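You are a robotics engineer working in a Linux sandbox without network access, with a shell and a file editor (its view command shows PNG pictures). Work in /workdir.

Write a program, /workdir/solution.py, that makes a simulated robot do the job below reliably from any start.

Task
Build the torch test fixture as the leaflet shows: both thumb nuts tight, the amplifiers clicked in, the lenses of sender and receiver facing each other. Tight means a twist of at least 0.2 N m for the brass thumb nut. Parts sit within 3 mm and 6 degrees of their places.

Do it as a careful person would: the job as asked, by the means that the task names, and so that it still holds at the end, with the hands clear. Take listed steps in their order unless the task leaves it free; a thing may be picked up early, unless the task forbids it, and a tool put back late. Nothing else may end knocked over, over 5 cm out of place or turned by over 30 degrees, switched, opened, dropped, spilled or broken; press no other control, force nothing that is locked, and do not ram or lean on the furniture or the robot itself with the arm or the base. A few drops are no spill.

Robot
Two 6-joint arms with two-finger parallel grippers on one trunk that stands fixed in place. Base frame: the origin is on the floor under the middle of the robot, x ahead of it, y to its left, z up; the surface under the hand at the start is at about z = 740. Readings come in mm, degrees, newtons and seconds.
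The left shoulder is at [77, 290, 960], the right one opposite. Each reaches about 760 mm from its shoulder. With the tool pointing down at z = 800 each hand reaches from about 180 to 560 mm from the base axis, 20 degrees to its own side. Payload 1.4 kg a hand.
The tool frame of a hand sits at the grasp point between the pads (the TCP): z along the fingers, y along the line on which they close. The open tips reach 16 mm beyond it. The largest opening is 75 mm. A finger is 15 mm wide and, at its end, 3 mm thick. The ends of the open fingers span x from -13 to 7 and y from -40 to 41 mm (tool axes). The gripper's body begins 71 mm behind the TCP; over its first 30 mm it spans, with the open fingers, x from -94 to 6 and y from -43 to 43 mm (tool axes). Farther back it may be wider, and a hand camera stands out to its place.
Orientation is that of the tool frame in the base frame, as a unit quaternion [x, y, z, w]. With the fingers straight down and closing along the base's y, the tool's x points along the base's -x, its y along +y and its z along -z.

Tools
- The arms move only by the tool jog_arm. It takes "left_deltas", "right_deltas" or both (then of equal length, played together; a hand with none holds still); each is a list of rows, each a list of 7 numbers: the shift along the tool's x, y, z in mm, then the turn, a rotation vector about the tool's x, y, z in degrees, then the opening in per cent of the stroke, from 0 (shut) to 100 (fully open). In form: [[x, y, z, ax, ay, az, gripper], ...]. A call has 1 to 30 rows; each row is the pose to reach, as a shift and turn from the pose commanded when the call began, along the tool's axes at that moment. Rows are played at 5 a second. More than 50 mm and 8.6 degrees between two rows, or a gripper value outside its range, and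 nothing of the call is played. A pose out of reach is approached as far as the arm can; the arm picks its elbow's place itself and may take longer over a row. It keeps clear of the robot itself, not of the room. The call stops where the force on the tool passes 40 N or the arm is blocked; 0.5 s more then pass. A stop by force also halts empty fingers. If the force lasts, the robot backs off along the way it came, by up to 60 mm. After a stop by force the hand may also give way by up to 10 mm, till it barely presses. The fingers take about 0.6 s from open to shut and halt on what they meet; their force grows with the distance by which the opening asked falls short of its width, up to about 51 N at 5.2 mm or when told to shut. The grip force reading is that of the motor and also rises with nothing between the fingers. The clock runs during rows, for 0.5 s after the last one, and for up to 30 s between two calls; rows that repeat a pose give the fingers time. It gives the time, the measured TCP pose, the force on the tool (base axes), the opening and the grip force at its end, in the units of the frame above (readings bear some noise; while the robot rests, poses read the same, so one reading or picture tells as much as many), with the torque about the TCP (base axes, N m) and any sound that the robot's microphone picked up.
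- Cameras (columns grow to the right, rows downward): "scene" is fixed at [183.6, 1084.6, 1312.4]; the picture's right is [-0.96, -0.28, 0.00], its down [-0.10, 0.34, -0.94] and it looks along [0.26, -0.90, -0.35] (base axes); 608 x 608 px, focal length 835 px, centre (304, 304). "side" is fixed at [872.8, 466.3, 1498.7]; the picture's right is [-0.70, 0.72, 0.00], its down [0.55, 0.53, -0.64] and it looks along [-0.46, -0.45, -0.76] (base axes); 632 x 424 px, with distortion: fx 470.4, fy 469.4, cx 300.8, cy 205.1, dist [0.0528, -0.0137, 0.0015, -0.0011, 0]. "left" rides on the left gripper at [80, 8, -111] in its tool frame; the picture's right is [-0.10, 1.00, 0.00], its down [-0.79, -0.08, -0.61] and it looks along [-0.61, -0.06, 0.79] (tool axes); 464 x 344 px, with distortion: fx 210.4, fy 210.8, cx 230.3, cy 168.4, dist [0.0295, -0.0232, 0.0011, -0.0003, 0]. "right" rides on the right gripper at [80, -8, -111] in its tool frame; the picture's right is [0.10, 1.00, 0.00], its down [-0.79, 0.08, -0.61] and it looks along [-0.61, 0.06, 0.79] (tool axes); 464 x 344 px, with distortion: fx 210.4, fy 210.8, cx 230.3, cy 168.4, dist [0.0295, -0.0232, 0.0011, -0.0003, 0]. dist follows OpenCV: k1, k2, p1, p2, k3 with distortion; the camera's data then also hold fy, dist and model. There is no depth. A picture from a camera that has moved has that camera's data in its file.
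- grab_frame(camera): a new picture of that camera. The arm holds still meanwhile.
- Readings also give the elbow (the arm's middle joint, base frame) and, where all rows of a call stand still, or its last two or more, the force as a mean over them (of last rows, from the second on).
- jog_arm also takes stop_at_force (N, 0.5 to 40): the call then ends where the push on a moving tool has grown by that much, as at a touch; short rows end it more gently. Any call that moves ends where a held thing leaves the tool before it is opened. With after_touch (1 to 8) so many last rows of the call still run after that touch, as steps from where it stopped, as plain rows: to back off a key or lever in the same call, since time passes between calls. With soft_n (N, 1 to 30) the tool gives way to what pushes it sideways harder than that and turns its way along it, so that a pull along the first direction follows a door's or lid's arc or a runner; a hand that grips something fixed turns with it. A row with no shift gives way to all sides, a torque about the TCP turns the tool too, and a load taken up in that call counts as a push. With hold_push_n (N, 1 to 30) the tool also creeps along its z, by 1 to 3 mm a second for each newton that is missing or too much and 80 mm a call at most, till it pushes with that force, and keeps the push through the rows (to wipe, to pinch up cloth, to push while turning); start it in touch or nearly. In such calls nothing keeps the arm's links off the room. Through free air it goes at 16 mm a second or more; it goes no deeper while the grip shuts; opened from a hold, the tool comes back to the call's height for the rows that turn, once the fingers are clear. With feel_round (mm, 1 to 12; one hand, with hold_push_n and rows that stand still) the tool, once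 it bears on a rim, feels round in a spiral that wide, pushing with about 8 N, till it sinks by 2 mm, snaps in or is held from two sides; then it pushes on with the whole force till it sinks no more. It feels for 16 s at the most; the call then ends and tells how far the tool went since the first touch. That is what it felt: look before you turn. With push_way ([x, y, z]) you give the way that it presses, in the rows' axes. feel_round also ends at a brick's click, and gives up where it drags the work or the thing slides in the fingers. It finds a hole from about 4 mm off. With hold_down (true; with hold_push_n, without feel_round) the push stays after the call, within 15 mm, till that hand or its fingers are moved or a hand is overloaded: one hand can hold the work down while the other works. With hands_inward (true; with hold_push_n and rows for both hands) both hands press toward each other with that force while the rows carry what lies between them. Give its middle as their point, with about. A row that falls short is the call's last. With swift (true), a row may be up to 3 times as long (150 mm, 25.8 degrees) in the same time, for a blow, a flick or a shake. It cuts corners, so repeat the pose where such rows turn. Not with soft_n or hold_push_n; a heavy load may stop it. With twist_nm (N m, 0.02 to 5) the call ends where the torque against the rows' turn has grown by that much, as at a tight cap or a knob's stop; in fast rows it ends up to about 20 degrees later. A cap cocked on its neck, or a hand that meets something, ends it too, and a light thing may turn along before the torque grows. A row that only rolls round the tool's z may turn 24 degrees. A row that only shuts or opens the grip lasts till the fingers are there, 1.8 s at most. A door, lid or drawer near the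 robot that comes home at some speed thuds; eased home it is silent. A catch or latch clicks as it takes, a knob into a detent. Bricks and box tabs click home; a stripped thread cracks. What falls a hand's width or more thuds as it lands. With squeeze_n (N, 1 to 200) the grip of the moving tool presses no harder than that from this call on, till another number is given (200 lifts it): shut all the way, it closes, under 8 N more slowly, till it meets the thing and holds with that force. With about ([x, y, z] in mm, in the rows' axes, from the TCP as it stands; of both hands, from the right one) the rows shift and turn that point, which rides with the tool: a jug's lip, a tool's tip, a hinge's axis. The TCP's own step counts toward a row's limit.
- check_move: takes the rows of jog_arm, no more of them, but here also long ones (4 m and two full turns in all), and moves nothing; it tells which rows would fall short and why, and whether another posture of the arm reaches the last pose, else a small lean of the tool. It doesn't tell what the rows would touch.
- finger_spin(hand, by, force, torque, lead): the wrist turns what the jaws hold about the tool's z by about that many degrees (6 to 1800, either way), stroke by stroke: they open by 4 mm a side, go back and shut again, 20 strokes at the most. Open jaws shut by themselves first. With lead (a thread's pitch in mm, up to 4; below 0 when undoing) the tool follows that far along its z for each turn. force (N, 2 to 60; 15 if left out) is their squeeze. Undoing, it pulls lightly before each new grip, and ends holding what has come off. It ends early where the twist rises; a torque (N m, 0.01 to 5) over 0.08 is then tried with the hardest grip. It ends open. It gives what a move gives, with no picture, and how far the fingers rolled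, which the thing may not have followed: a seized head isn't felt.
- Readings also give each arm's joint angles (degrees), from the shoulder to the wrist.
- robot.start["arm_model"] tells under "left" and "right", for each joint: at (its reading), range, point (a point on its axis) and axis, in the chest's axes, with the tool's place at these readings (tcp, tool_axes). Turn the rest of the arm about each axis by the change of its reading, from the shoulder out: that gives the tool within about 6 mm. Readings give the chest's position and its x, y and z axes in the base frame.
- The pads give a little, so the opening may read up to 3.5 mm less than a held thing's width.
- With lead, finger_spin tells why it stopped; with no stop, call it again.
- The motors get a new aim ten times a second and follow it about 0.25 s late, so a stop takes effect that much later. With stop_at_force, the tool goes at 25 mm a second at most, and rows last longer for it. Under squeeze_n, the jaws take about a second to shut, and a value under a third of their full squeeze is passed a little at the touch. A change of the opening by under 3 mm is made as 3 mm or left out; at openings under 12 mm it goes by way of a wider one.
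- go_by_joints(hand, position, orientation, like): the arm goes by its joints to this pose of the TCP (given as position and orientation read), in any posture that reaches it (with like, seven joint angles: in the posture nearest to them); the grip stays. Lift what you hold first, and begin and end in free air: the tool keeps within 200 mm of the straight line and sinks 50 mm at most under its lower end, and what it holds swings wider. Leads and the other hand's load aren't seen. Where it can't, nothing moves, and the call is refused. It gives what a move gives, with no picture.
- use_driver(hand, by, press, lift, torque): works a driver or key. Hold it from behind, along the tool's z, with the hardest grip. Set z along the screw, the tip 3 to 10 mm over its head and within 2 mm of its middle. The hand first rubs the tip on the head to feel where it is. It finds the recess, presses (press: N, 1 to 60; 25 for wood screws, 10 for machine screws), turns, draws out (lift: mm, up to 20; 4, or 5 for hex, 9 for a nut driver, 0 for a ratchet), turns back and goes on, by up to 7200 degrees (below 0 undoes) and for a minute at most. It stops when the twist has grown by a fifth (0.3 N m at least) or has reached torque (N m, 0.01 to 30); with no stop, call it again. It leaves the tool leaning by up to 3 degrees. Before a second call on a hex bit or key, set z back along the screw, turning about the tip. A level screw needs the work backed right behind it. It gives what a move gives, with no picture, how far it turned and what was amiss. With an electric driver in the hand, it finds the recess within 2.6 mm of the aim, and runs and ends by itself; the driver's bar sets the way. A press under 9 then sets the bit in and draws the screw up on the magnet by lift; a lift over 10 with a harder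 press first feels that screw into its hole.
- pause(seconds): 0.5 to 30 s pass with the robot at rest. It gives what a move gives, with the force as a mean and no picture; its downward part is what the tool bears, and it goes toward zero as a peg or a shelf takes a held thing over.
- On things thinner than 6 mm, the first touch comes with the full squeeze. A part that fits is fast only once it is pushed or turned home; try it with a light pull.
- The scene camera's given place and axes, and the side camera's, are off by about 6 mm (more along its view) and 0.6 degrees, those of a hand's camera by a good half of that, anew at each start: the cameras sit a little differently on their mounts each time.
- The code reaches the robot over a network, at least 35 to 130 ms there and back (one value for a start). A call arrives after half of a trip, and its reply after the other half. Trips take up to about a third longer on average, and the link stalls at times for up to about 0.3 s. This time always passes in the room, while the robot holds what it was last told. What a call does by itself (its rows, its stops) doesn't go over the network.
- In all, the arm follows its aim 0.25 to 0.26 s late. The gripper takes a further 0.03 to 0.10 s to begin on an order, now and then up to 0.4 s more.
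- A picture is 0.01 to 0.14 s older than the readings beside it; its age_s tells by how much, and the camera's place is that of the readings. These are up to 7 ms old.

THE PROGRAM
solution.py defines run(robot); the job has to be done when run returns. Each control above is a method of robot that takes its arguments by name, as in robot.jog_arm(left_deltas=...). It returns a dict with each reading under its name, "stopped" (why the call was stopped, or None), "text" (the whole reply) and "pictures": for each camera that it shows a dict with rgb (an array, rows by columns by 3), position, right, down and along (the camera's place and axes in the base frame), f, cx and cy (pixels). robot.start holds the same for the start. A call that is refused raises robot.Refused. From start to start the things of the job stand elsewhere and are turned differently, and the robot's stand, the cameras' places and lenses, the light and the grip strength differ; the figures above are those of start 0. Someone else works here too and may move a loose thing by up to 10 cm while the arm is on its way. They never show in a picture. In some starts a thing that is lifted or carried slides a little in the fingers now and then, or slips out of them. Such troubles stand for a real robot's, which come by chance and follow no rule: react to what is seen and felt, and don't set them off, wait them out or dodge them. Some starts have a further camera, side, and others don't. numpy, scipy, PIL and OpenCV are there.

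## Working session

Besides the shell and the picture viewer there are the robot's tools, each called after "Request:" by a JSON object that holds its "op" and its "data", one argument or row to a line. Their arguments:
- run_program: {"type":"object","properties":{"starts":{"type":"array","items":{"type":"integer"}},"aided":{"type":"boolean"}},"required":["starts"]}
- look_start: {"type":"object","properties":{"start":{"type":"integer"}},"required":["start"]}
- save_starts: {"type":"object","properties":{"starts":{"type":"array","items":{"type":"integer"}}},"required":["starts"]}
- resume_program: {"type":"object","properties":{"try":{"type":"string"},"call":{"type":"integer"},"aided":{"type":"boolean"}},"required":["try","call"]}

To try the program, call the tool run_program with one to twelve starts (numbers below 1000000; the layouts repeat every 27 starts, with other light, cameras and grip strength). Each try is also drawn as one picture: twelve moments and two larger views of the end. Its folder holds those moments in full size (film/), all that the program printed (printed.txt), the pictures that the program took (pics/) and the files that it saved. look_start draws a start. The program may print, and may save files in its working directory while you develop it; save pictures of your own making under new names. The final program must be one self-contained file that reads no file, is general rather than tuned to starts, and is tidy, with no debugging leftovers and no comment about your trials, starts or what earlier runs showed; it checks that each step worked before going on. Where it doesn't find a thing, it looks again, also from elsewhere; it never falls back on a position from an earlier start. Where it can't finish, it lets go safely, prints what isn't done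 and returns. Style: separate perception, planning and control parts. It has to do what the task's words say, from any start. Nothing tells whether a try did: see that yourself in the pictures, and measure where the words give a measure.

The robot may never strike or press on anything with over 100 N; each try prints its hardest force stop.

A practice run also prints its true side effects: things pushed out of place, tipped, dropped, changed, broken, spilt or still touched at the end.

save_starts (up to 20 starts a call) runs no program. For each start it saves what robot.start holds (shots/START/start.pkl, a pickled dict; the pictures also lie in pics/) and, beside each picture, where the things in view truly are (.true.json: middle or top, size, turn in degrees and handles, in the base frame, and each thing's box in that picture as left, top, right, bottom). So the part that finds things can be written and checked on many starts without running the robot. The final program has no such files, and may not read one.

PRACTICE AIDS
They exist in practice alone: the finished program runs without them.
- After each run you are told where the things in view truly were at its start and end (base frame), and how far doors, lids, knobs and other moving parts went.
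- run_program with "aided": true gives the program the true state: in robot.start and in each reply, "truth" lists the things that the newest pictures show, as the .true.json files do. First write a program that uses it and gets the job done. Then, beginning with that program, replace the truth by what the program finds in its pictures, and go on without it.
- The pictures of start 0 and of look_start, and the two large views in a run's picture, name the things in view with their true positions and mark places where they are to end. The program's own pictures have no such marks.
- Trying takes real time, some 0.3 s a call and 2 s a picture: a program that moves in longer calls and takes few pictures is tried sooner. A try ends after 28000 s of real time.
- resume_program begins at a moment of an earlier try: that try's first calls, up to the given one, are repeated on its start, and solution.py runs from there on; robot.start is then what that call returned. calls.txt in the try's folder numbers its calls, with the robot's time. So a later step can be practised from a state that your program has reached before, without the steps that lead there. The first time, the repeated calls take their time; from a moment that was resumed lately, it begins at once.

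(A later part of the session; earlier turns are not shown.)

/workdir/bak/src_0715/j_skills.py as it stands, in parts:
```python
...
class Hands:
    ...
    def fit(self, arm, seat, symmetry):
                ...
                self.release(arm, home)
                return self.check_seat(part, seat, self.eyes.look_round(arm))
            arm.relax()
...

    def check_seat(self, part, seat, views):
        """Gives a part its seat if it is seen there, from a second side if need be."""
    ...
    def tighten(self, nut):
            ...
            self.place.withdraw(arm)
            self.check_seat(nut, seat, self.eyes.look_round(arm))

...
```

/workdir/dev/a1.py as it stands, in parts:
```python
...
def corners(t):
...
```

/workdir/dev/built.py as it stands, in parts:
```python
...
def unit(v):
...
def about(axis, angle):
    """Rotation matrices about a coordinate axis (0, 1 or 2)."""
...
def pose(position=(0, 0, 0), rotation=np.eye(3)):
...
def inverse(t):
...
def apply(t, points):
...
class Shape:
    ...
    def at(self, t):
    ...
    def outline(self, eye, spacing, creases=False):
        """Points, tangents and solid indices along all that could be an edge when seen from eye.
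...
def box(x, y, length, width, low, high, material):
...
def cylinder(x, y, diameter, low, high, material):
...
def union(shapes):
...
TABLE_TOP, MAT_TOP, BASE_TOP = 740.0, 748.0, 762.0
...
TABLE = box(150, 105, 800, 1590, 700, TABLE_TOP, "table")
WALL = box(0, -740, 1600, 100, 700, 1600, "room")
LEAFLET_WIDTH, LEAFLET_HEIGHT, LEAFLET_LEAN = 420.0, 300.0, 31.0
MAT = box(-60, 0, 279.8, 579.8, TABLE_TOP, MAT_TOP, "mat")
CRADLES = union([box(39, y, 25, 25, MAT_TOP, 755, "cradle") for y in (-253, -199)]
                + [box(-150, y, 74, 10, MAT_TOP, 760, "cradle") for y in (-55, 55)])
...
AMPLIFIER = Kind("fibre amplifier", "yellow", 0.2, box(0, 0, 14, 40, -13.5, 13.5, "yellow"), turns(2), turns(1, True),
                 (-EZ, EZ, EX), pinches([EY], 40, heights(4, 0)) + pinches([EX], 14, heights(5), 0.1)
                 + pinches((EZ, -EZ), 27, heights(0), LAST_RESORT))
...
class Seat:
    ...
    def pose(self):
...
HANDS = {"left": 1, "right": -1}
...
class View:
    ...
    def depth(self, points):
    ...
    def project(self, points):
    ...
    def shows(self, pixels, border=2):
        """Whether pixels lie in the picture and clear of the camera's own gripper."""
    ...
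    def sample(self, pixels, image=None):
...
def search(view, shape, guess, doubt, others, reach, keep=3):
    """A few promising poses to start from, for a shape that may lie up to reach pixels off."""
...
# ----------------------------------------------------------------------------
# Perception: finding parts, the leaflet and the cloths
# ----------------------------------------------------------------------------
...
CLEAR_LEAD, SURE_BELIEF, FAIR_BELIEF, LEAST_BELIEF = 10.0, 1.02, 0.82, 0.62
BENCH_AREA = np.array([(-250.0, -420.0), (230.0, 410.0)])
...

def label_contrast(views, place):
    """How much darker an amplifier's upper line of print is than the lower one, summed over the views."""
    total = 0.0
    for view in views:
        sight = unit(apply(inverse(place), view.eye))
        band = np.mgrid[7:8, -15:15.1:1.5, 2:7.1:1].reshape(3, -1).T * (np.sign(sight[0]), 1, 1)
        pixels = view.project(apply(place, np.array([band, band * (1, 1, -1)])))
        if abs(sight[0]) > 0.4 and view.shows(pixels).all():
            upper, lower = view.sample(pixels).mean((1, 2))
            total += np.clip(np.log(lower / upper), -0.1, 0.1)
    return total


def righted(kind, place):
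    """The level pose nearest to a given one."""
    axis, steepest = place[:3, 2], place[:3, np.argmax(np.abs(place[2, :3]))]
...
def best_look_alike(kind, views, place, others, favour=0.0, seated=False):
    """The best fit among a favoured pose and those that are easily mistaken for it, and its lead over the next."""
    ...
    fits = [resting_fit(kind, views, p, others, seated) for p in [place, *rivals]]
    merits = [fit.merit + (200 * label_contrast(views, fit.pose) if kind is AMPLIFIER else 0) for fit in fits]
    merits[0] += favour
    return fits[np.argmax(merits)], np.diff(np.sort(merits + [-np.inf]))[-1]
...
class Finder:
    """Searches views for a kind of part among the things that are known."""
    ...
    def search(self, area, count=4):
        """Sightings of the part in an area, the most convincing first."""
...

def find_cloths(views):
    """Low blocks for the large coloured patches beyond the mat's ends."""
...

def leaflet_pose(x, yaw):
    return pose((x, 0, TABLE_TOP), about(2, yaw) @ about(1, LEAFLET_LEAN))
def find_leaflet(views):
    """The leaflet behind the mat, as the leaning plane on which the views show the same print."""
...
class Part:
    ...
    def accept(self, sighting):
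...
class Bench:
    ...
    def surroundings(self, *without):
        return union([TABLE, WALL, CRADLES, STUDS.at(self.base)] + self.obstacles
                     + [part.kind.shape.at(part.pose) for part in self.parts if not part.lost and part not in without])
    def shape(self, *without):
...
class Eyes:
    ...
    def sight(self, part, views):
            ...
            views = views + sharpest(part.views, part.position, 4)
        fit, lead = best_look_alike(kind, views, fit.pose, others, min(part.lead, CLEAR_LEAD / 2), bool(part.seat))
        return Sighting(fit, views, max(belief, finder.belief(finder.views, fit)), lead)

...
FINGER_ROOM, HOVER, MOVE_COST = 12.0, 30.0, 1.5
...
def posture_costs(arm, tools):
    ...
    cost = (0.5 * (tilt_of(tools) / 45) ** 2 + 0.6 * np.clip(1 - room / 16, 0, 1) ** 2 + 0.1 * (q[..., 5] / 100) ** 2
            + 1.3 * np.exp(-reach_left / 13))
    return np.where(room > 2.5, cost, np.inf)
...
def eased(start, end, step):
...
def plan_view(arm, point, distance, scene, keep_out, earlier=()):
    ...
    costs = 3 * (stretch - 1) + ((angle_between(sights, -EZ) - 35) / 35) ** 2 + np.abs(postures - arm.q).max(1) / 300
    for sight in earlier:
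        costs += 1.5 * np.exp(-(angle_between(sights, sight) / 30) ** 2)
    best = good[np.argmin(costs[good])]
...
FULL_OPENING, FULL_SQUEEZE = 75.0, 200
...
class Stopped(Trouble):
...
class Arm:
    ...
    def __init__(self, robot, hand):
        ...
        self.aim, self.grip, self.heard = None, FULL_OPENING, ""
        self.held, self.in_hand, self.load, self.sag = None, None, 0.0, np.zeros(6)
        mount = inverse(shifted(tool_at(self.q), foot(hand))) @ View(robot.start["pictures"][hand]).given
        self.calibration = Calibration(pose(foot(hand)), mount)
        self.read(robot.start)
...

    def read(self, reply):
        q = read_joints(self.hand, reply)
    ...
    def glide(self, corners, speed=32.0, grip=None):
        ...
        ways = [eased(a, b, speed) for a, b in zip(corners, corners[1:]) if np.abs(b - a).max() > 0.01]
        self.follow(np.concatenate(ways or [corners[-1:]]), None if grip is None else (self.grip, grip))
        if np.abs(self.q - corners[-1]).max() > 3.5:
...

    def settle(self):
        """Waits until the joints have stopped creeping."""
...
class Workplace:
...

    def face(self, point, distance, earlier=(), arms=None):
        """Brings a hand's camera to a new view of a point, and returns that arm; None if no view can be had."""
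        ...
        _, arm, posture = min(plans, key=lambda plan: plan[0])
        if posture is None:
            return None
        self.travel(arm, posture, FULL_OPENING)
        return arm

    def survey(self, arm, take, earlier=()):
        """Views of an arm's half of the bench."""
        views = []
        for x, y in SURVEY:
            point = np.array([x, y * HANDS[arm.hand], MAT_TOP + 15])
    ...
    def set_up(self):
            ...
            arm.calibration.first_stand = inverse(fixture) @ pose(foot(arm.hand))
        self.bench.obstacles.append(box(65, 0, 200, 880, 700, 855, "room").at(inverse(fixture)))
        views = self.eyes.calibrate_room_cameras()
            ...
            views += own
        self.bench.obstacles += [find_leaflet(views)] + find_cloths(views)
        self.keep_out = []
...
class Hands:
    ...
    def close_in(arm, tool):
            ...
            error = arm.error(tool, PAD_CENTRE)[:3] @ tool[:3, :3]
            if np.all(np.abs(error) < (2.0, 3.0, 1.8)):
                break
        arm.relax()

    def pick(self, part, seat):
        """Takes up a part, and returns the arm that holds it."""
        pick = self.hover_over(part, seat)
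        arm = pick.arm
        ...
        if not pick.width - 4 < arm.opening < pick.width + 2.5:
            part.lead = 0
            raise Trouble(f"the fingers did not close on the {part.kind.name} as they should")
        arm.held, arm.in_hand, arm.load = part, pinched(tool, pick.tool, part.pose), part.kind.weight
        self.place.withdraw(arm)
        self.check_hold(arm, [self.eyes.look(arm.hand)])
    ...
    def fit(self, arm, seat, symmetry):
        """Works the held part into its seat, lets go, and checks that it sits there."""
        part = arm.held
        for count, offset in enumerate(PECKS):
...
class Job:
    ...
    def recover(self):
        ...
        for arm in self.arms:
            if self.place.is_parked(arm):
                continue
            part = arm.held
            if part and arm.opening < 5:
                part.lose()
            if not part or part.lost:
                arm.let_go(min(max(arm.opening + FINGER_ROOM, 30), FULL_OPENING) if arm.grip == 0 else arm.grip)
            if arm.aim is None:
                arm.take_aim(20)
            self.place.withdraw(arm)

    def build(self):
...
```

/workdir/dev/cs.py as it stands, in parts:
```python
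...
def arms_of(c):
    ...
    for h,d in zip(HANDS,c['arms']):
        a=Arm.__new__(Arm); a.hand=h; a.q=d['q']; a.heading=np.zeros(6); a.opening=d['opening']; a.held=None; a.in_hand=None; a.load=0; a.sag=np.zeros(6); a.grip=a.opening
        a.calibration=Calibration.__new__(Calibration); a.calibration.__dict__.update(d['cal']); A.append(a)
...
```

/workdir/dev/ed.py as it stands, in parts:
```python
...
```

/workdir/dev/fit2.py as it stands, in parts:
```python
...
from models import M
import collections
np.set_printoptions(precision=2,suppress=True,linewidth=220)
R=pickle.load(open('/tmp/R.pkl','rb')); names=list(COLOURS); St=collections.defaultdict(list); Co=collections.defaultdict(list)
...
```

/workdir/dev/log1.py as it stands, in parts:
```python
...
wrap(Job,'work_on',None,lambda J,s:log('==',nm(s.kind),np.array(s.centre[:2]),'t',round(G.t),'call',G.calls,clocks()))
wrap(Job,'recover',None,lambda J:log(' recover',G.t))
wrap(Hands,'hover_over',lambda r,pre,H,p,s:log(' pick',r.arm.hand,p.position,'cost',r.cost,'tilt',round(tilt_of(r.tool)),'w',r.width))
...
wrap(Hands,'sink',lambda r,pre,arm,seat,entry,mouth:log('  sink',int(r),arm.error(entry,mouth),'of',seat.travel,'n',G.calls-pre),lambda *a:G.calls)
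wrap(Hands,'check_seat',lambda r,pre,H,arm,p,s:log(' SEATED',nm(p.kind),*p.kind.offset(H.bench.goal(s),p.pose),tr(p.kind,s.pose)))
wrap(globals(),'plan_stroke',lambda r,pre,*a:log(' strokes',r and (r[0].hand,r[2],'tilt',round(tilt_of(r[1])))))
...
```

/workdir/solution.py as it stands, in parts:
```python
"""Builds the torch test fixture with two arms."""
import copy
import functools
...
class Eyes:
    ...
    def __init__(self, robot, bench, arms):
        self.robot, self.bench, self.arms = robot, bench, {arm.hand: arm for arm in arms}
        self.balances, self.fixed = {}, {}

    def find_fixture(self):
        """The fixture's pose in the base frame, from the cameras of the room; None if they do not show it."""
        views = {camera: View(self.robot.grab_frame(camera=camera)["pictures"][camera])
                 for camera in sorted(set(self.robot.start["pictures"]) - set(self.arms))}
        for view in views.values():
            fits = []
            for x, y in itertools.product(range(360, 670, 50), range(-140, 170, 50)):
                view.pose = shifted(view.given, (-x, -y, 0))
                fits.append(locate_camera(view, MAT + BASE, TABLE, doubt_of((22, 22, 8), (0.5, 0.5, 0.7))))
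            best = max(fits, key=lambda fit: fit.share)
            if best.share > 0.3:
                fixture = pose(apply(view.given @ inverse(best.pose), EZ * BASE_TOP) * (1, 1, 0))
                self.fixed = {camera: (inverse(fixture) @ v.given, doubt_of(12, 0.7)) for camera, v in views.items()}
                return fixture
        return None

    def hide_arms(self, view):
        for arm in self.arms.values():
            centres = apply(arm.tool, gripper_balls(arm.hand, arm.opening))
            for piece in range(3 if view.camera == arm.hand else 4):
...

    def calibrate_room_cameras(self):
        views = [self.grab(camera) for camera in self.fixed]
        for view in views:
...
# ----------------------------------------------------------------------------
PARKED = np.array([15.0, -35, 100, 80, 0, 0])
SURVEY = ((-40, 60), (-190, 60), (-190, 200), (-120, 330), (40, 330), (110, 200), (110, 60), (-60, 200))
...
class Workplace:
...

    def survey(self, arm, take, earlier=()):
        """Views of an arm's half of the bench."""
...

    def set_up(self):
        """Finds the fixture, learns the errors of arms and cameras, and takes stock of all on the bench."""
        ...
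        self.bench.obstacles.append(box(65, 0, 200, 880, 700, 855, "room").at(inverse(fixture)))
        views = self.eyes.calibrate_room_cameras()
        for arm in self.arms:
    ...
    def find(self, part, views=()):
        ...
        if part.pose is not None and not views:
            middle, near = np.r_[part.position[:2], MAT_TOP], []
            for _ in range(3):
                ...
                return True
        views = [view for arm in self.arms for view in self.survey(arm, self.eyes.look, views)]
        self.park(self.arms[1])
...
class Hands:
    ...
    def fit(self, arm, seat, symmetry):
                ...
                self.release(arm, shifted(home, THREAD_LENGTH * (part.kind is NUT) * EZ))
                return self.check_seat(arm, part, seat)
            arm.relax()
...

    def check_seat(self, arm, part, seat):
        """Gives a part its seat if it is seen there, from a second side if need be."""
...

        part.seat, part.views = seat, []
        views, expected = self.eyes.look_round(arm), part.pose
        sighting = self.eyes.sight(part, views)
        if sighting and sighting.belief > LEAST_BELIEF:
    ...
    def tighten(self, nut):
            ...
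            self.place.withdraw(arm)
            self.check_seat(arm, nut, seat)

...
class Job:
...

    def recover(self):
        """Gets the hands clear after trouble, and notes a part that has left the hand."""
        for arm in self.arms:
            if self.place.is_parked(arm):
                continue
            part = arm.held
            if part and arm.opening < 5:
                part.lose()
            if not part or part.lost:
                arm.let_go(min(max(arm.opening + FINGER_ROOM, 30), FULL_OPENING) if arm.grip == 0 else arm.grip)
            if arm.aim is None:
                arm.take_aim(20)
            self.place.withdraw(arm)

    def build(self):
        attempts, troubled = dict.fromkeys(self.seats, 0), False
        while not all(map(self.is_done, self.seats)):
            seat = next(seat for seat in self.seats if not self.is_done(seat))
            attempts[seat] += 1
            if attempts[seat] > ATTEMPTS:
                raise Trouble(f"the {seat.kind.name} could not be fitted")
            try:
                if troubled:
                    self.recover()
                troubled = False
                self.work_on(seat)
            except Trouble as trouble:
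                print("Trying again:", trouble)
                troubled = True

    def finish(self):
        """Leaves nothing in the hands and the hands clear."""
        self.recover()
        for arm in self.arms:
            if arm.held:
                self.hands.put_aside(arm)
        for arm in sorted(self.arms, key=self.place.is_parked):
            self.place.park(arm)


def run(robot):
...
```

View /workdir/v/a.png

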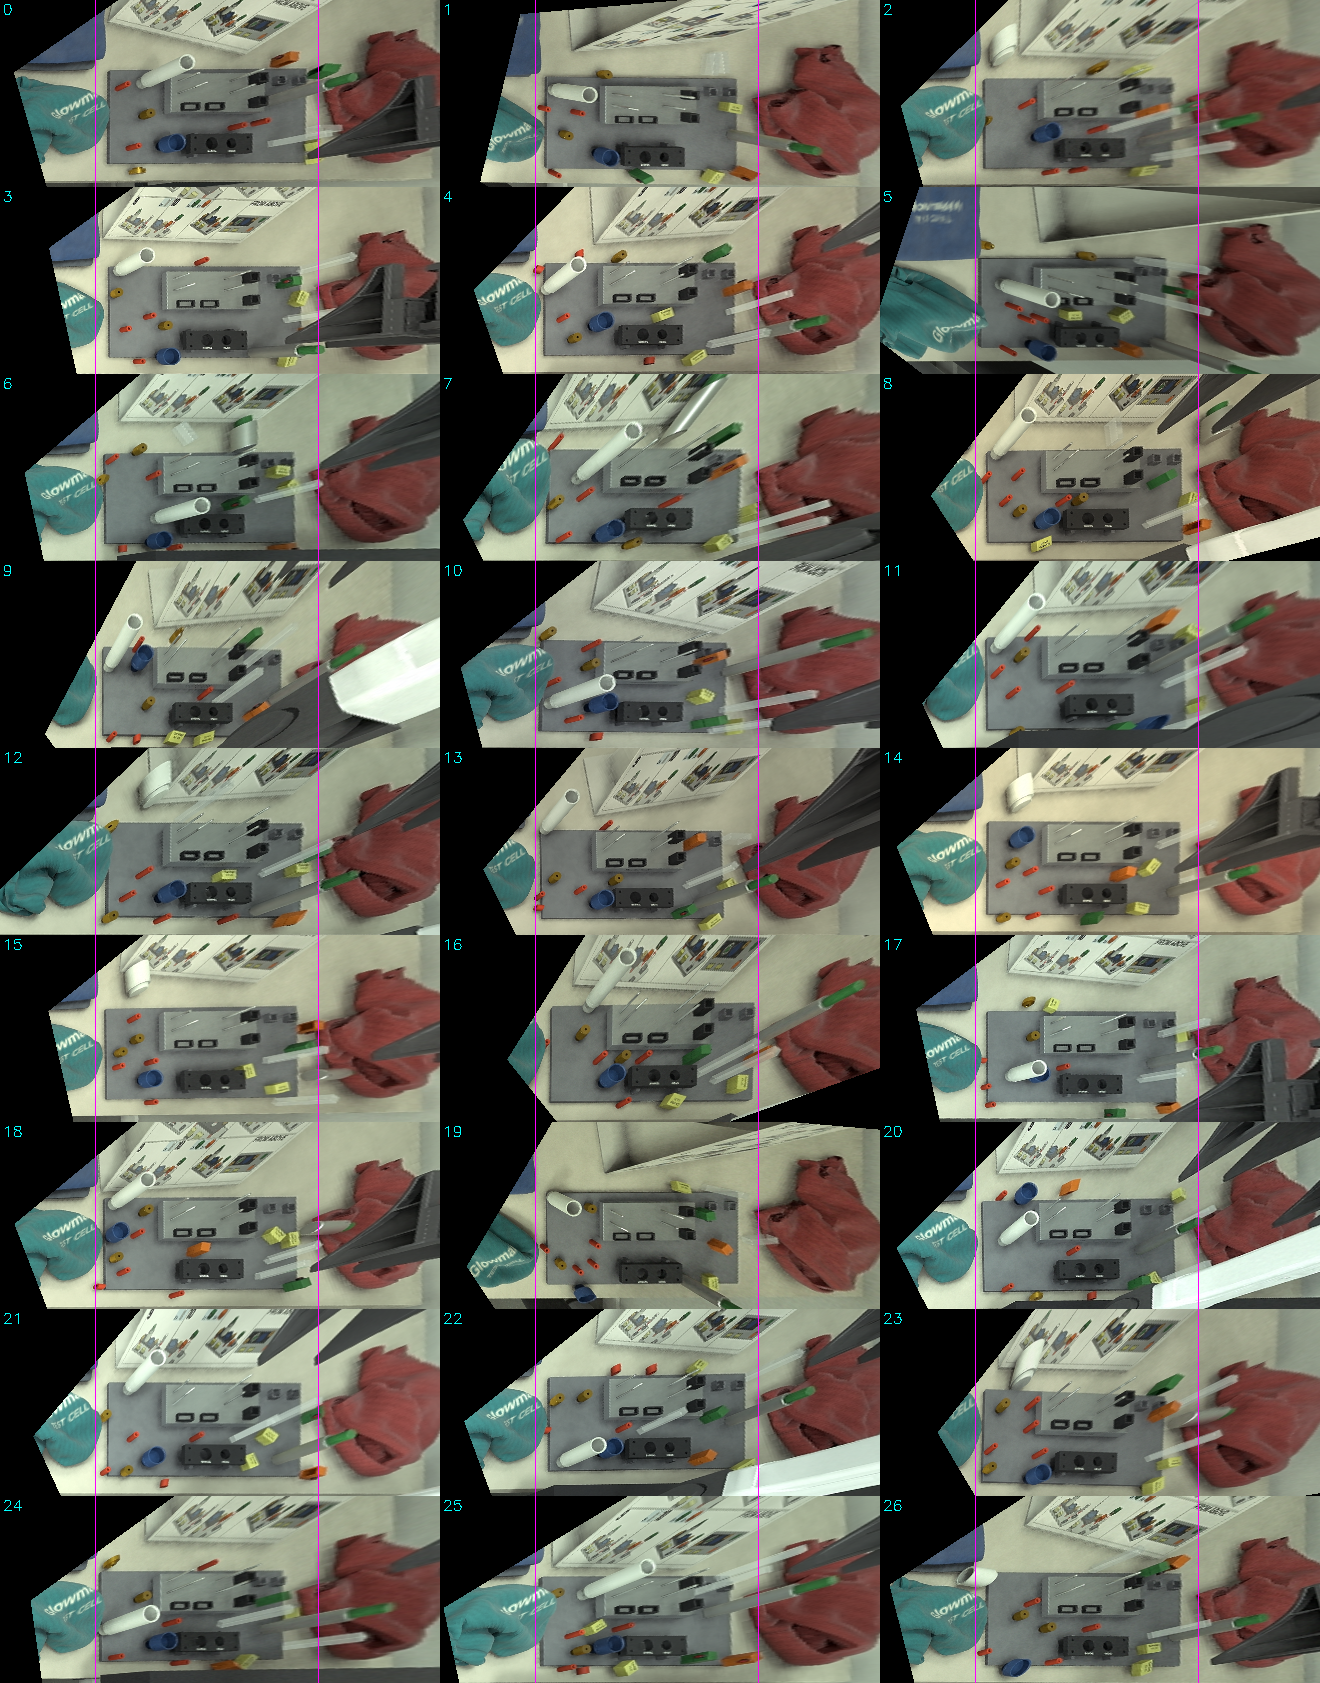

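```bash
cd /workdir && export OMP_NUM_THREADS=1 && cat dev/sv.py; cat > /tmp/l.py <<'EOF'
import sys; sys.path.insert(0,'/workdir/dev')
from cs import *
V=[]
for f in sorted(glob.glob('/workdir/runs/01[89]*/case_*survey.pkl')):
    V+=[v for v in load_case(f)['views'] if v.located]
for f in sorted(glob.glob('/workdir/runs/01[89]*/case_*sight*.pkl'))[::2]:
    V+=[v for v in load_case(f)['views'][:1] if v.located]
print(len(V))
xs=np.arange(300,-260,-5.); ys=np.arange(620,-700,-5.); zs=np.arange(744,840,4.)
sel=np.abs(ys)>290
g=np.stack(np.meshgrid(xs,ys[sel],zs,indexing='ij'),-1)
yes=np.zeros(g.shape[:3]); no=yes.copy()
for v in V:
    hsv=cv2.cvtColor(v.image+1,cv2.COLOR_RGB2HSV); h,s,val=cv2.split(hsv)
    cloth=((s>.25)&((h>160)&(h<250)|(h<15)|(h>345))).astype(np.float32); table=((val>125)&(s<.22)).astype(np.float32)
    px=v.project(g); ok=v.shows(px)&(v.depth(g)>60)
    if not ok.any(): continue
    yes[ok]+=v.sample(px[ok],cloth); no[ok]+=v.sample(px[ok],table)
occ=(yes>2)&(no<0.07*(yes+no)+.5)
H=np.zeros((len(xs),len(ys))); H[:,sel]=np.where(occ[...,0],np.cumprod(occ,2).sum(2)*4+2,0)
np.set_printoptions(linewidth=250)
print('    ',ys[20:66:3].astype(int))
for i in range(0,len(xs),4): print('%4d'%xs[i],' '.join('%3d'%x for x in H[i,20:66:3]),'|',' '.join('%3d'%x for x in H[i,183:240:3]))
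print(ys[183:240:3].astype(int))
EOF
python3 /tmp/l.py
```

```text
from p1 import *
from dv import crop,show
import os
SETS=lambda: sorted(glob.glob('/workdir/runs/*/survey.pkl'))
def load_survey(f):
    D=pickle.load(open(f,'rb')); V=[]
    for d in D['views']:
        v=View.__new__(View); v.__dict__.update(d); v.raw=cv2.imdecode(d['png'],1); v.free=cv2.imdecode(d['free'],0); v.set_balance(d['balance']); V.append(v)
    D['V']=V; D['start']=int(f.split('start')[1].split('/')[0]); T=truth(D['start']%27); pl=[t for t in T if t['name']=='nest plate'][0]['centre']; F=np.array([pl[0]+150,pl[1],0])
    D['T']=[dict(t,c=np.array(t['centre'])-F) for t in T]; D['F']=F; return D
def ortho(v,z,x=(-350,450),y=(-900,600),s=3,image=None):
    X,Y=np.meshgrid(np.arange(x[1],x[0],-s),np.arange(y[1],y[0],-s),indexing='ij'); P=np.stack([X,Y,0*X+z],-1); u=v.project(P)
    return v.sample(u,image), v.shows(u)&(v.depth(P)>30)
147
     [520 505 490 475 460 445 430 415 400 385 370 355 340 325 310 295]
 300   0   0   0   0   0   0   0   0   0   0   0   0   0   0   0   0 |   0   0   0   0   0   0   0   0   0   0   0   0   0   0   0   0   0   0   0
 280   0   0   0   0   0   0   0   0   0   0   0   0   0   0   0   0 |   0   0   0   0   0   0   0   0   0   0   0   0   0   0   0   0   0   0   0
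 260   0   0   0   0   0   0   0   0   0   0   0   0   0   0   0   0 |   0   0   0   0   0   0   0   0   0   0   0   0   0   0   0   0   0   0   0
 240   0   0   0   0   0   0   0   0   0   0   0   0   0   0   0   0 |   0   0   0   0   0   0   0   0   0   0   0   0   0   0   0   0   0   0   0
 220   0   0   0   0   0   0   0   0   0   0   0   0   0   0   0   0 |   0   0   0   0   0   0   0   0   0   0   0   0   0   0   0   0   0   0   0
 200   0   0   0   0   0   0   0   0   0   0   0   0   0   0   0   0 |   0   0   0   0   0   0   0   0   0   0   0   0   0   0   0   0   0   0   0
 180   0   0   0   0   0   0   0  10   0   0   0   0   0   0   0   0 |   0   0   0   0   0   0   0   0   0   0   0   0   0   0   0   0   0   0   0
 160   0   0   0   0   0   0   0   0   0   0   0   0   0   0   0   0 |   0   0   0   0   0   0   0   0   0   0   0   0   0  26  18  14  22  22  22
 140   0   0   0   0   0   0   0   0   0   0   0   0   0   0   0   0 |   0   0   0   0   0   0   0   0   0   0   0   0   0  26  30  30  30  26  26
 120   0   0   0   0   0   0   0   0   0   0   0   0   0   0   0   0 |   0   0   0   0   0   0   0   0   0   0   0   0   0  38  38  38  38  34  34
 100   0   0   0   0   0   0   0   0   0   0   0   0   0   0   0   0 |   0   0   0   0   0   0   0   0   0   0   0   0  46  46  46  46  46  42  42
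  80   0   0   0   0   0   0   0   0   0   0   0   0   0   0   0   0 |   0   0   0   0   0   0   0   0   0   0   0   0  54  54  54  54  54  50  46
  60   0   0   0   0   0   0   0   0   0   0   0   0   0   0   0   0 |   0   0   0   0   0   0   0   0   0   0   0  62  62  62  62  62  62  58  54
  40   6   0   0   0   0   0   0   0   0   0   0   0   0   0   0   0 |   0   0   0   0   0   0   0   0  18  38  62  70  70  70  70  70  70  66  58
  20  26  30  30  26  22   0   0   0   0   0   0   0   0   0   0   0 |   0   0   0   0  14  22  22  34  38  46  70  74  78  78  74  74  74  70  62
   0  54  50  42  38  38  38   0   0   0   0   0   0   0   0   0   0 |   0   0   0   0  22  34  46  58  58  66  74  82  82  78  78  78  78  74  66
 -20  46  54  66  70  66  18  30  30  34   0   0   0   0   0   0   0 |   0   0   0   0   0  46  62  74  78  74  86  86  82  82  78  78  78  74  70
 -40  46  42  54  58  54  18  54   6   0  18  46   0   0   0   0   0 |   0   0   0   0   0  22  66  78  90  90   0   0   0   0   0   0   0   0   0
 -60  50  50  38  34  38  42  38  14  10  66  62  50  34   0   0   0 |   0   0   0   0   0   0   0   0   0   0   0   0   0   0   0   0   0   0   0
 -80  46  34  38  42  26   6  18  58  74  70  66  54  38   0   0   0 |   0   0   0   0   0   0   0   0   0   0   0  14  70  14  70  66  62  62  58
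-100  42  50  30  14   0  22  30  66  70  70  70  50  34   0   0   0 |   0   0   0   0   0   0   0   0   0  70  70  70  70  66  66  62  62  58  54
-120  22   6  74  10  70  70   6  66  70  66  62  42  18   0   0   0 |   0   0   0   0   0   0   0   0   0   0   0  66  66  66  62  58  58  54  50
-140  66  74  78  74  70  66  62  62  58  54  46  30   0   0   0   0 |   0   0   0   0   0   0   0   0   0  50  66  66  66  62  58  54  50  46  42
-160  50  50  50   0   0  10  18  38  30   0   0   0   0   0   0   0 |   0   0   0   0   0   0   0   0   0   0  46  62  62  62  58  54  50  46  38
-180  46   0   0   0   0   0   0   0   0   0   0   0   0   0   0   0 |   0   0   0   0   0   0   0   0   0   0   0   0  50  50  50  46  42  38  30
-200   0   0   0   0   0   0   0   0   0   0   0   0   0   0   0   0 |   0   0   0   0   0   0   0   0   0   0   0   0   0   0   0   0   0   0   0
-220   0   0   0   0   0   0   0   0   0   0   0   0   0   0   0   0 |   0   0   0   0   0   0   0   0   0   0   0   0   0   0   0   0   0   0   0
-240   0   0   0   0   0   0   0   0   0   0   0   0   0   0   0   0 |   0   0   0   0   0   0   0   0   0   0   0   0   0   0   0   0   0   0   0
[-295 -310 -325 -340 -355 -370 -385 -400 -415 -430 -445 -460 -475 -490 -505 -520 -535 -550 -565]
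```

```bash
cd /workdir && export OMP_NUM_THREADS=1 && cat > /tmp/l.py <<'EOF'
import sys; sys.path.insert(0,'/workdir/dev')
from cs import *
V=[]
for f in sorted(glob.glob('/workdir/runs/01[89]*/case_*survey.pkl')):
    V+=[v for v in load_case(f)['views'] if v.located]
P=np.array([80,360,760.])
W=[v for v in V if v.shows(v.project(P),25) and v.depth(P)>60]
S=box(200,460,300,220,740,775,'cloth')
ims=[]
for v in W[::max(1,len(W)//6)][:6]:
    pts=S.outline(v.eye,0.01,True)[0]; pts=pts[v.depth(pts)>30]
    im=overlay(v,pts,2); u=v.project(P)*2; x0,y0=np.clip(u-220,0,[im.shape[1]-440,im.shape[0]-440]).astype(int); ims.append(im[y0:y0+440,x0:x0+440]); print(v.camera,v.eye)
save(ims,'a.png',3)
EOF
python3 /tmp/l.py
```

```text
scene [-381.5 1127.2 1313.7]
left [-63.6 195.3 925.9]
left [-345.3   73.5  961.9]
left [-137.   504.5  969.8]
left [-352.6   99.2  957.6]
scene [-572.1 1090.  1298.2]
```

View /workdir/v/a.png

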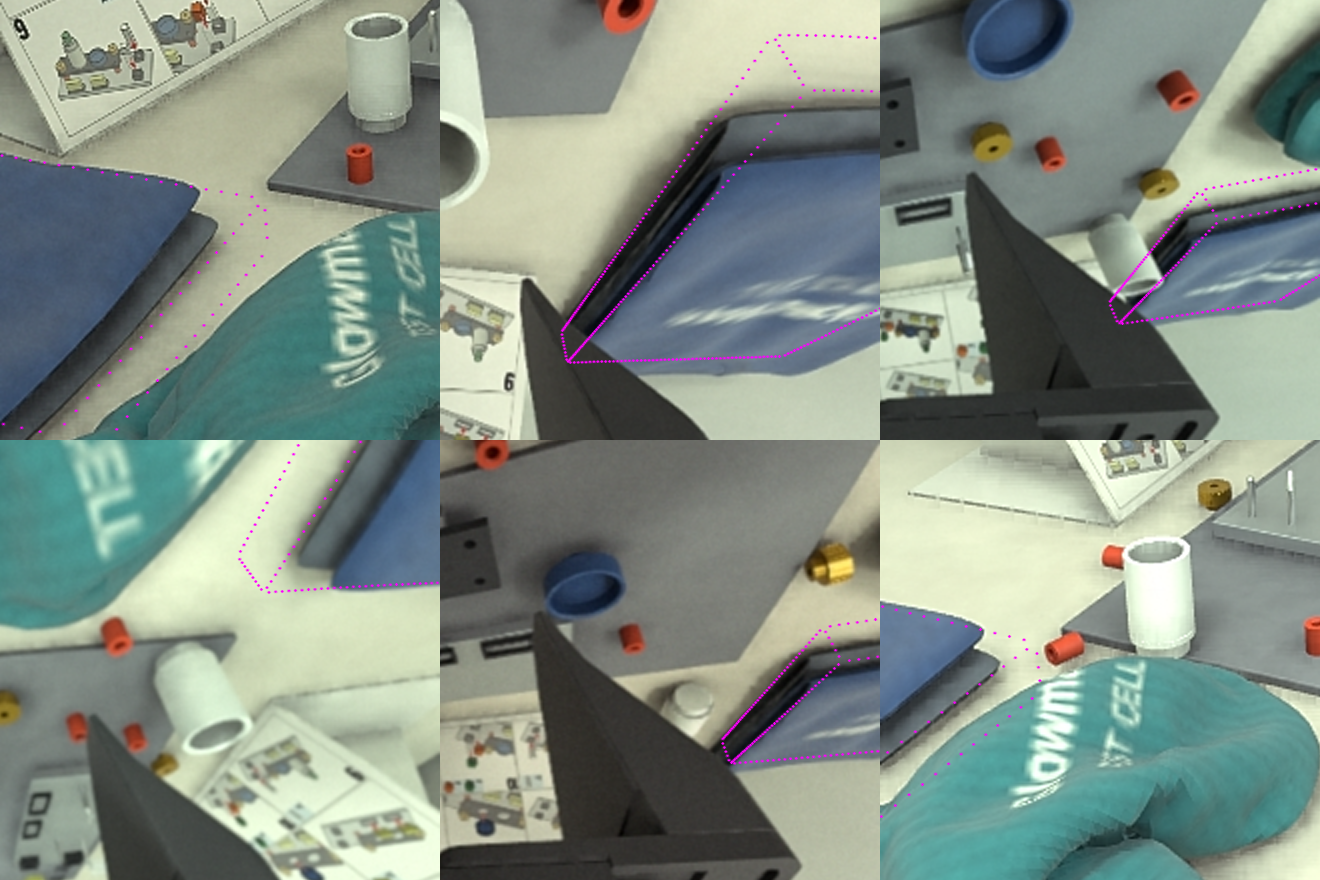

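```bash
cd /workdir && export OMP_NUM_THREADS=1 && cat > /tmp/e.py <<'EOF'
import sys; sys.path.insert(0,'dev')
from ed import *
between('e_find','def find_cloths','def leaflet_pose','')
sub('e_find','finding parts, the leaflet and the cloths','finding the parts and the leaflet')
sub('b_things','LEAFLET_WIDTH, LEAFLET_HEIGHT','''CLOTHS = union([box(215, 465, 290, 240, TABLE_TOP, 786, "cloth"), box(-70, 465, 220, 250, TABLE_TOP, 785, "cloth"),
                box(-80, 480, 170, 230, TABLE_TOP, 815, "cloth"), box(-15, -475, 110, 250, TABLE_TOP, 775, "cloth"),
                box(-15, -505, 350, 210, TABLE_TOP, 815, "cloth")])
ROBOT_STAND = union([box(65, 0, 200, 880, 700, 855, "room"), cylinder(0, 0, 130, 855, 1600, "room")]
                    + [cylinder(60, y, 140, 855, 1035, "room") for y in (-300, 300)])  # in the base frame
LEAFLET_WIDTH, LEAFLET_HEIGHT''')
sub('f_eyes','[TABLE, WALL, CRADLES,','[TABLE, WALL, CLOTHS, CRADLES,')
sub('i_workplace','box(65, 0, 200, 880, 700, 855, "room").at(inverse(fixture))','ROBOT_STAND.at(inverse(fixture))')
sub('i_workplace','self.bench.obstacles += [find_leaflet(views)] + find_cloths(views)','self.bench.obstacles.append(find_leaflet(views))')
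between('e_find','def label_contrast','def righted','''def label_contrast(views, place):
    """How much better an amplifier's two lines of print match the hands' views as it stands than upside down."""
    grid = np.mgrid[7:8, -18:18.1:1, -10:10.1:1][:, 0].transpose(1, 2, 0)
    ink = sum((np.abs(grid[..., 1]) < half) & (np.abs(grid[..., 2] - z) < 2.3) for half, z in ((15.5, 6), (9, -1.8)))
    pattern = ink - ink[:, ::-1] - (ink - ink[:, ::-1]).mean(0)
    total = 0.0
    for view in views:
        facing = unit(apply(inverse(place), view.eye))[0]
        pixels = view.project(apply(place, grid * (np.sign(facing), 1, 1)))
        if view.camera in HANDS and abs(facing) > 0.35 and view.shows(pixels).all():
            total -= np.clip(np.sum(pattern * np.log(view.sample(pixels).mean(2))) / np.sum(pattern ** 2), -0.1, 0.1)
    return total


''')
sub('e_find','''    merits = [fit.merit + (200 * label_contrast(views, fit.pose) if kind is AMPLIFIER else 0) for fit in fits]
''','''    has_label = kind is AMPLIFIER and not seated
    merits = [fit.merit + (200 * label_contrast(views, fit.pose) if has_label else 0) for fit in fits]
''')
sub('f_eyes','''        fit, lead = best_look_alike(kind, views, fit.pose, others, min(part.lead, CLEAR_LEAD / 2), bool(part.seat))
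''','''        favour = min(part.lead, CLEAR_LEAD / 2 if part.views else CLEAR_LEAD + 1)
        fit, lead = best_look_alike(kind, views, fit.pose, others, favour, bool(part.seat))
''')
# mishaps
sub('h_control','''        self.held, self.in_hand, self.load, self.sag = None, None, 0.0, np.zeros(6)
        mount''','''        self.held, self.in_hand, self.load, self.sag = None, None, 0.0, np.zeros(6)
        self.mishaps = []
        mount''')
sub('h_control','''    def read(self, reply):''','''    def wariness(self, postures):
        """A cost for postures near those in which something has gone wrong."""
        return sum(1.5 * np.exp(-np.sum((postures - q) ** 2, -1) / 18 ** 2) for q in self.mishaps)

    def read(self, reply):''')
between('h_control','''        self.follow(np.concatenate(ways or''','    def settle','''        self.mishaps.append(corners[-1])
        self.follow(np.concatenate(ways or [corners[-1:]]), None if grip is None else (self.grip, grip))
        if np.abs(self.q - corners[-1]).max() > 3.5:
            self.settle()
        if np.abs(self.q - corners[-1]).max() > 3.5:
            self.take_aim()
            self.follow(eased(self.q, corners[-1], 6))
        if np.abs(self.q - corners[-1]).max() > 5:
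            self.aim = None
            raise Stopped("the arm did not arrive")
        self.mishaps.pop()

''')
sub('g_plan','+ 1.3 * np.exp(-reach_left / 13))','+ 1.3 * np.exp(-reach_left / 13) + arm.wariness(q))')
sub('g_plan','''    for sight in earlier:
        costs +=''','''    costs += 2 * arm.wariness(postures)
    for sight in earlier:
        costs +=''')
sub('j_skills','''            if np.all(np.abs(error) < (2.0, 3.0, 1.8)):
                break
        arm.relax()
''','''            if np.all(np.abs(error) < (2.0, 3.0, 1.8)):
                break
        arm.relax()
        if np.any(np.abs(error) > (5, 6.5, 5)):
            arm.mishaps.append(arm.posture_for(tool))
            raise Trouble("the fingers do not get down to the part")
''')
sub('j_skills','''            part.lead = 0
            raise Trouble(f"the fingers did not close''','''            part.lead = 0
            arm.mishaps.append(arm.q)
            raise Trouble(f"the fingers did not close''')
sub('j_skills','''        part.lead = 0
        self.place.withdraw(arm)
        self.put_aside(arm)''','''        part.lead = 0
        arm.mishaps.append(arm.q)
        self.place.withdraw(arm)
        self.put_aside(arm)''')
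sub('i_workplace','''        if posture is None:
            return None
        self.travel(arm, posture, FULL_OPENING)
        return arm
''','''        if posture is None:
            return None
        try:
            self.travel(arm, posture, FULL_OPENING)
        except Trouble:
            self.back_off()
            return None
        return arm
''')
sub('i_workplace','''    def face(self''','''    def back_off(self):
        """Gets the hands clear after a move that was cut short."""
        for arm in self.arms:
            if not self.is_parked(arm):
                if arm.aim is None:
                    arm.take_aim(20)
                self.withdraw(arm)

    def face(self''')
sub('k_job','''            if arm.aim is None:
                arm.take_aim(20)
            self.place.withdraw(arm)
''','''        self.place.back_off()
''')
sub('k_job','''            if self.place.is_parked(arm):
                continue
            part = arm.held''','''            part = arm.held''')
sub('k_job','''            if not part or part.lost:
                arm.let_go(min(max(arm.opening + FINGER_ROOM, 30), FULL_OPENING) if arm.grip == 0 else arm.grip)
''','''            if arm.grip == 0 and (not part or part.lost):
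                arm.let_go(min(max(arm.opening + FINGER_ROOM, 30), FULL_OPENING))
''')
sub('dev/cs.py','a.grip=a.opening','a.grip=a.opening; a.mishaps=[]')
EOF
python3 /tmp/e.py; cat > /tmp/l.py <<'EOF'
import sys; sys.path.insert(0,'/workdir/dev')
from cs import *
out=[]
for f in sorted(glob.glob('/workdir/runs/01[89]*/case_*sight_ampl.pkl')):
    c=load_case(f); P=c['result']
    if P is None: continue
    t=true_of(c,AMPLIFIER,P)[1]
    if t['tilt']<20: P=P if P[2,2]>0 else P@pose(rotation=about(1,180))
    out.append(f"{'S' if c['part'].seat else 'u' if t['tilt']<20 else 'l'}{label_contrast(c['views'],P):.2f}")
print(' '.join(out))
for f in sorted(glob.glob('/workdir/runs/01[89]*/case_*survey.pkl')):
    c=load_case(f); B=c['bench']
    for k in range(2):
        s=Finder(c['views'],B.shape(),AMPLIFIER).search(BENCH_AREA)[0]; p=[p for p in B.parts if p.kind is AMPLIFIER][k]; p.accept(s); print([round(float(label_contrast([v],p.pose)),2) for v in s.views],s.lead)
EOF
python3 /tmp/l.py
```

```text
l0.04 l0.04 u0.00 u0.09 u0.08 u0.10 u0.10 u0.10 u0.09 u0.10 u0.09 u0.10 u0.10 u0.10 u0.10 u0.10 u0.09 u0.10 l0.10 u0.08 u0.09 S0.10 S0.00 u0.10 l0.10 l0.10 u0.05 u0.08 S0.10 S0.00 l0.00 u0.00 u0.09 u0.07 u0.10 S0.10 S0.00 u0.10 l0.09 l0.10 l0.10 u0.10 u0.08 l0.10 l0.10 l0.10 u0.10 u0.00 S0.00 S0.09
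[0.1, 0.09, 0.0, 0.0, 0.0] 74.24471309292386
[0.1, 0.1, 0.0, 0.0, 0.0, 0.0] 78.72108756638599
[0.1, 0.0, 0.09, 0.0, 0.08, 0.0] 107.3266376996426
[0.1, 0.1, 0.0, 0.0, 0.05, 0.0] 100.07903321249023
[0.05, 0.09, 0.0, 0.0, 0.0, 0.0] 54.97513558011737
[0.08, 0.09, 0.08, 0.0, -0.0, 0.05] 118.5163192529582
[0.06, 0.08, 0.0, 0.0, 0.04, 0.0] 71.11708914445205
[0.06, 0.1, 0.07, 0.0, 0.09, 0.0] 129.45304970270513
[0.1, 0.1, 0.08, 0.07, 0.0, 0.07] 165.7710444229996
[0.1, 0.0, 0.1, 0.0, 0.0, 0.05] 99.25310028365294
```

```bash
cd /workdir && export OMP_NUM_THREADS=1 && cat > /tmp/e.py <<'EOF'
import sys; sys.path.insert(0,'dev')
from ed import *
between('f_eyes','    def find_fixture','    def hide_arms','''    def find_fixture(self, camera):
        """The fixture's pose in the base frame, by a new picture of a camera; None if that does not show it."""
        view, fits = View(self.robot.grab_frame(camera=camera)["pictures"][camera]), []
        doubt = doubt_of((22, 22, 8), 2.5 if camera in HANDS else (0.5, 0.5, 0.7))
        for x, y in itertools.product(range(360, 670, 50), range(-140, 170, 50)):
            view.pose = shifted(view.given, (-x, -y, 0))
            fits.append(locate_camera(view, MAT + BASE, TABLE, doubt))
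        best = max(fits, key=lambda fit: fit.share * (fit.expected > 80))
        return pose(apply(view.given @ inverse(best.pose), EZ * BASE_TOP) * (1, 1, 0)) if best.share > 0.3 else None

''')
sub('f_eyes','''        self.balances, self.fixed = {}, {}
''','''        self.room_cameras = sorted(set(robot.start["pictures"]) - set(HANDS))
        self.balances, self.fixed = {}, {}
''')
sub('f_eyes','''    def calibrate_room_cameras(self):
''','''    def calibrate_room_cameras(self, fixture):
        for camera in self.room_cameras:
            self.fixed[camera] = inverse(fixture) @ View(self.robot.start["pictures"][camera]).given, doubt_of(12, 0.7)
''')
between('i_workplace','    def set_up','        for arm in self.arms:\n            arm.calibration.first_stand','''    def find_fixture(self):
        """The fixture's pose in the base frame, as the cameras of the room show it, or else those of the hands."""
        for camera in self.eyes.room_cameras + list(HANDS):
            arm = self.eyes.arms.get(camera)
            if arm:
                arm.glide([OVERLOOK * (HANDS[camera], 1, 1, 1, 1, 1)])
            fixture = self.eyes.find_fixture(camera)
            if arm:
                arm.glide([self.parked(arm)])
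            if fixture is not None:
                return fixture
        raise Trouble("the fixture's base is not in sight")

    def set_up(self):
        """Finds the fixture, learns the errors of arms and cameras, and takes stock of all on the bench."""
        for arm in self.arms:
            arm.glide([self.parked(arm)], 40, FULL_OPENING)
        fixture = self.find_fixture()
''')
sub('i_workplace','calibrate_room_cameras()','calibrate_room_cameras(fixture)')
sub('i_workplace','PARKED = np.array([15.0, -35, 100, 80, 0, 0])','PARKED, OVERLOOK = np.array([15.0, -35, 100, 80, 0, 0]), np.array([-35.0, 5, 95, 75, 0, -10])')
sub('j_skills','return self.check_seat(arm, part, seat)','return self.check_seat(part, seat, self.eyes.look_round(arm))')
sub('j_skills','self.check_seat(arm, nut, seat)','self.check_seat(nut, seat, self.eyes.look_round(arm))')
sub('j_skills','def check_seat(self, arm, part, seat):','def check_seat(self, part, seat, views):')
sub('j_skills','''        part.seat, part.views = seat, []
        views, expected = self.eyes.look_round(arm), part.pose
''','''        part.seat, part.views, expected = seat, [], part.pose
''')
sub('i_workplace','''    def survey(self''','''    def views_of(self, point, distance, count):
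        """Views of a point from several sides, and those from the cameras of the room."""
        views = []
        for _ in range(count):
            arm = self.face(point, distance, views)
            views += [self.eyes.look(arm.hand)] if arm else []
        return views + [self.eyes.look(camera) for camera in self.eyes.fixed]

    def survey(self''')
between('i_workplace','            middle, near = ','        views = [view for arm','''            middle = np.r_[part.position[:2], MAT_TOP]
            if among(self.views_of(middle, 260, 3), middle[:2] + np.array([[-135], [135]])):
                return True
''')
between('k_job','    def recover','    def finish','''    def recover(self):
        """Gets the hands clear after trouble, and notes a part that has left the hand."""
        for arm in self.arms:
            part = arm.held
            if part and arm.opening < 5:
                part.lose()
            if arm.grip == 0 and (not part or part.lost):
                arm.let_go(min(max(arm.opening + FINGER_ROOM, 30), FULL_OPENING))
        self.place.back_off()

    def check_host(self, seat):
        """Makes sure that the post or holder which is to carry a part still stands in its place."""
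        host = self.bench.occupant(seat.host)
        if host and host.kind is not PLATE and not any(arm.held for arm in self.arms):
            self.hands.check_seat(host, seat.host, [])

    def inspect(self):
        """Looks over the parts on top of the finished fixture; one that has left its place reopens its step."""
        hosts = [seat.host for seat in self.seats]
        views = [view for middle in ((0, 50, 800), (0, -100, 815))
                 for view in self.place.views_of(apply(self.bench.base, middle), 200, 1)]
        for seat in self.seats:
            if seat not in hosts and seat.kind not in (BUFFER, NUT):
                self.hands.check_seat(self.bench.occupant(seat), seat, views)

    def build(self):
        attempts, troubled = collections.Counter(), False
        while True:
            seat = next((seat for seat in self.seats if not self.is_done(seat)), None)
            attempts[seat] += 1
            if attempts[seat] > ATTEMPTS:
                raise Trouble(f"the {seat.kind.name} could not be fitted" if seat else "the last look does not succeed")
            try:
                if troubled:
                    self.recover()
                if seat is None:
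                    return self.inspect()
                if troubled:
                    self.check_host(seat)
                troubled = False
                self.work_on(seat)
            except Trouble as trouble:
                print("Trying again:", trouble)
                troubled = True

''')
sub('0_head','import copy','import collections\nimport copy')
sub('dev/log1.py',"lambda r,pre,H,arm,p,s:log(' SEATED'","lambda r,pre,H,p,s,V:log(' SEATED'")
sub('dev/log1.py',"wrap(Job,'recover'","wrap(Job,'inspect',None,lambda J:log('== inspect t',round(G.t)))\nwrap(Job,'recover'")
EOF
python3 /tmp/e.py; cat > dev/cfg.py <<'EOF'
MAXTROUBLE,MAXT,SEATS,SKIP_AFTER=12,3500,None,6
EOF
dev/mk.sh dev/log1.py dev/cfg.py; python3 -m pyflakes solution.py 2>&1 | head; cat > /tmp/l.py <<'EOF'
import sys; sys.path.insert(0,'/workdir/dev')
from cs import *
import time
class R:
    def __init__(s,n): s.start=start(n)
    def grab_frame(s,camera): return s.start
for n in (0,5,9,14):
    r=R(n); E=Eyes(r,Bench(),[])
    for cam in r.start['pictures']:
        t=time.time(); f=E.find_fixture(cam); print(n,cam,None if f is None else f[:2,3],round(time.time()-t,1))
EOF
python3 /tmp/l.py
```

```text
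2582 solution.py
python3.13: No module named pyflakes
0 scene [573.6 -43.5] 4.3
0 right [550.7 -32.6] 3.2
0 left [554.1 -56.5] 3.3
0 side [563.4 -40.4] 3.4
5 scene [408.7   2.4] 4.3
5 right [408.5   9. ] 3.6
5 left [396.    6.3] 3.2
5 side [404.6  -1.1] 3.7
9 scene [510.7  65.1] 4.0
9 right [522.   64.9] 2.7
9 left [528.5  73.7] 3.2
9 side [515.7  60.8] 3.5
14 scene [516.8 107.2] 4.1
14 right [501.8 113.9] 2.6
14 left [505.3  97.2] 3.1
14 side [508.2 115.5] 3.6
```

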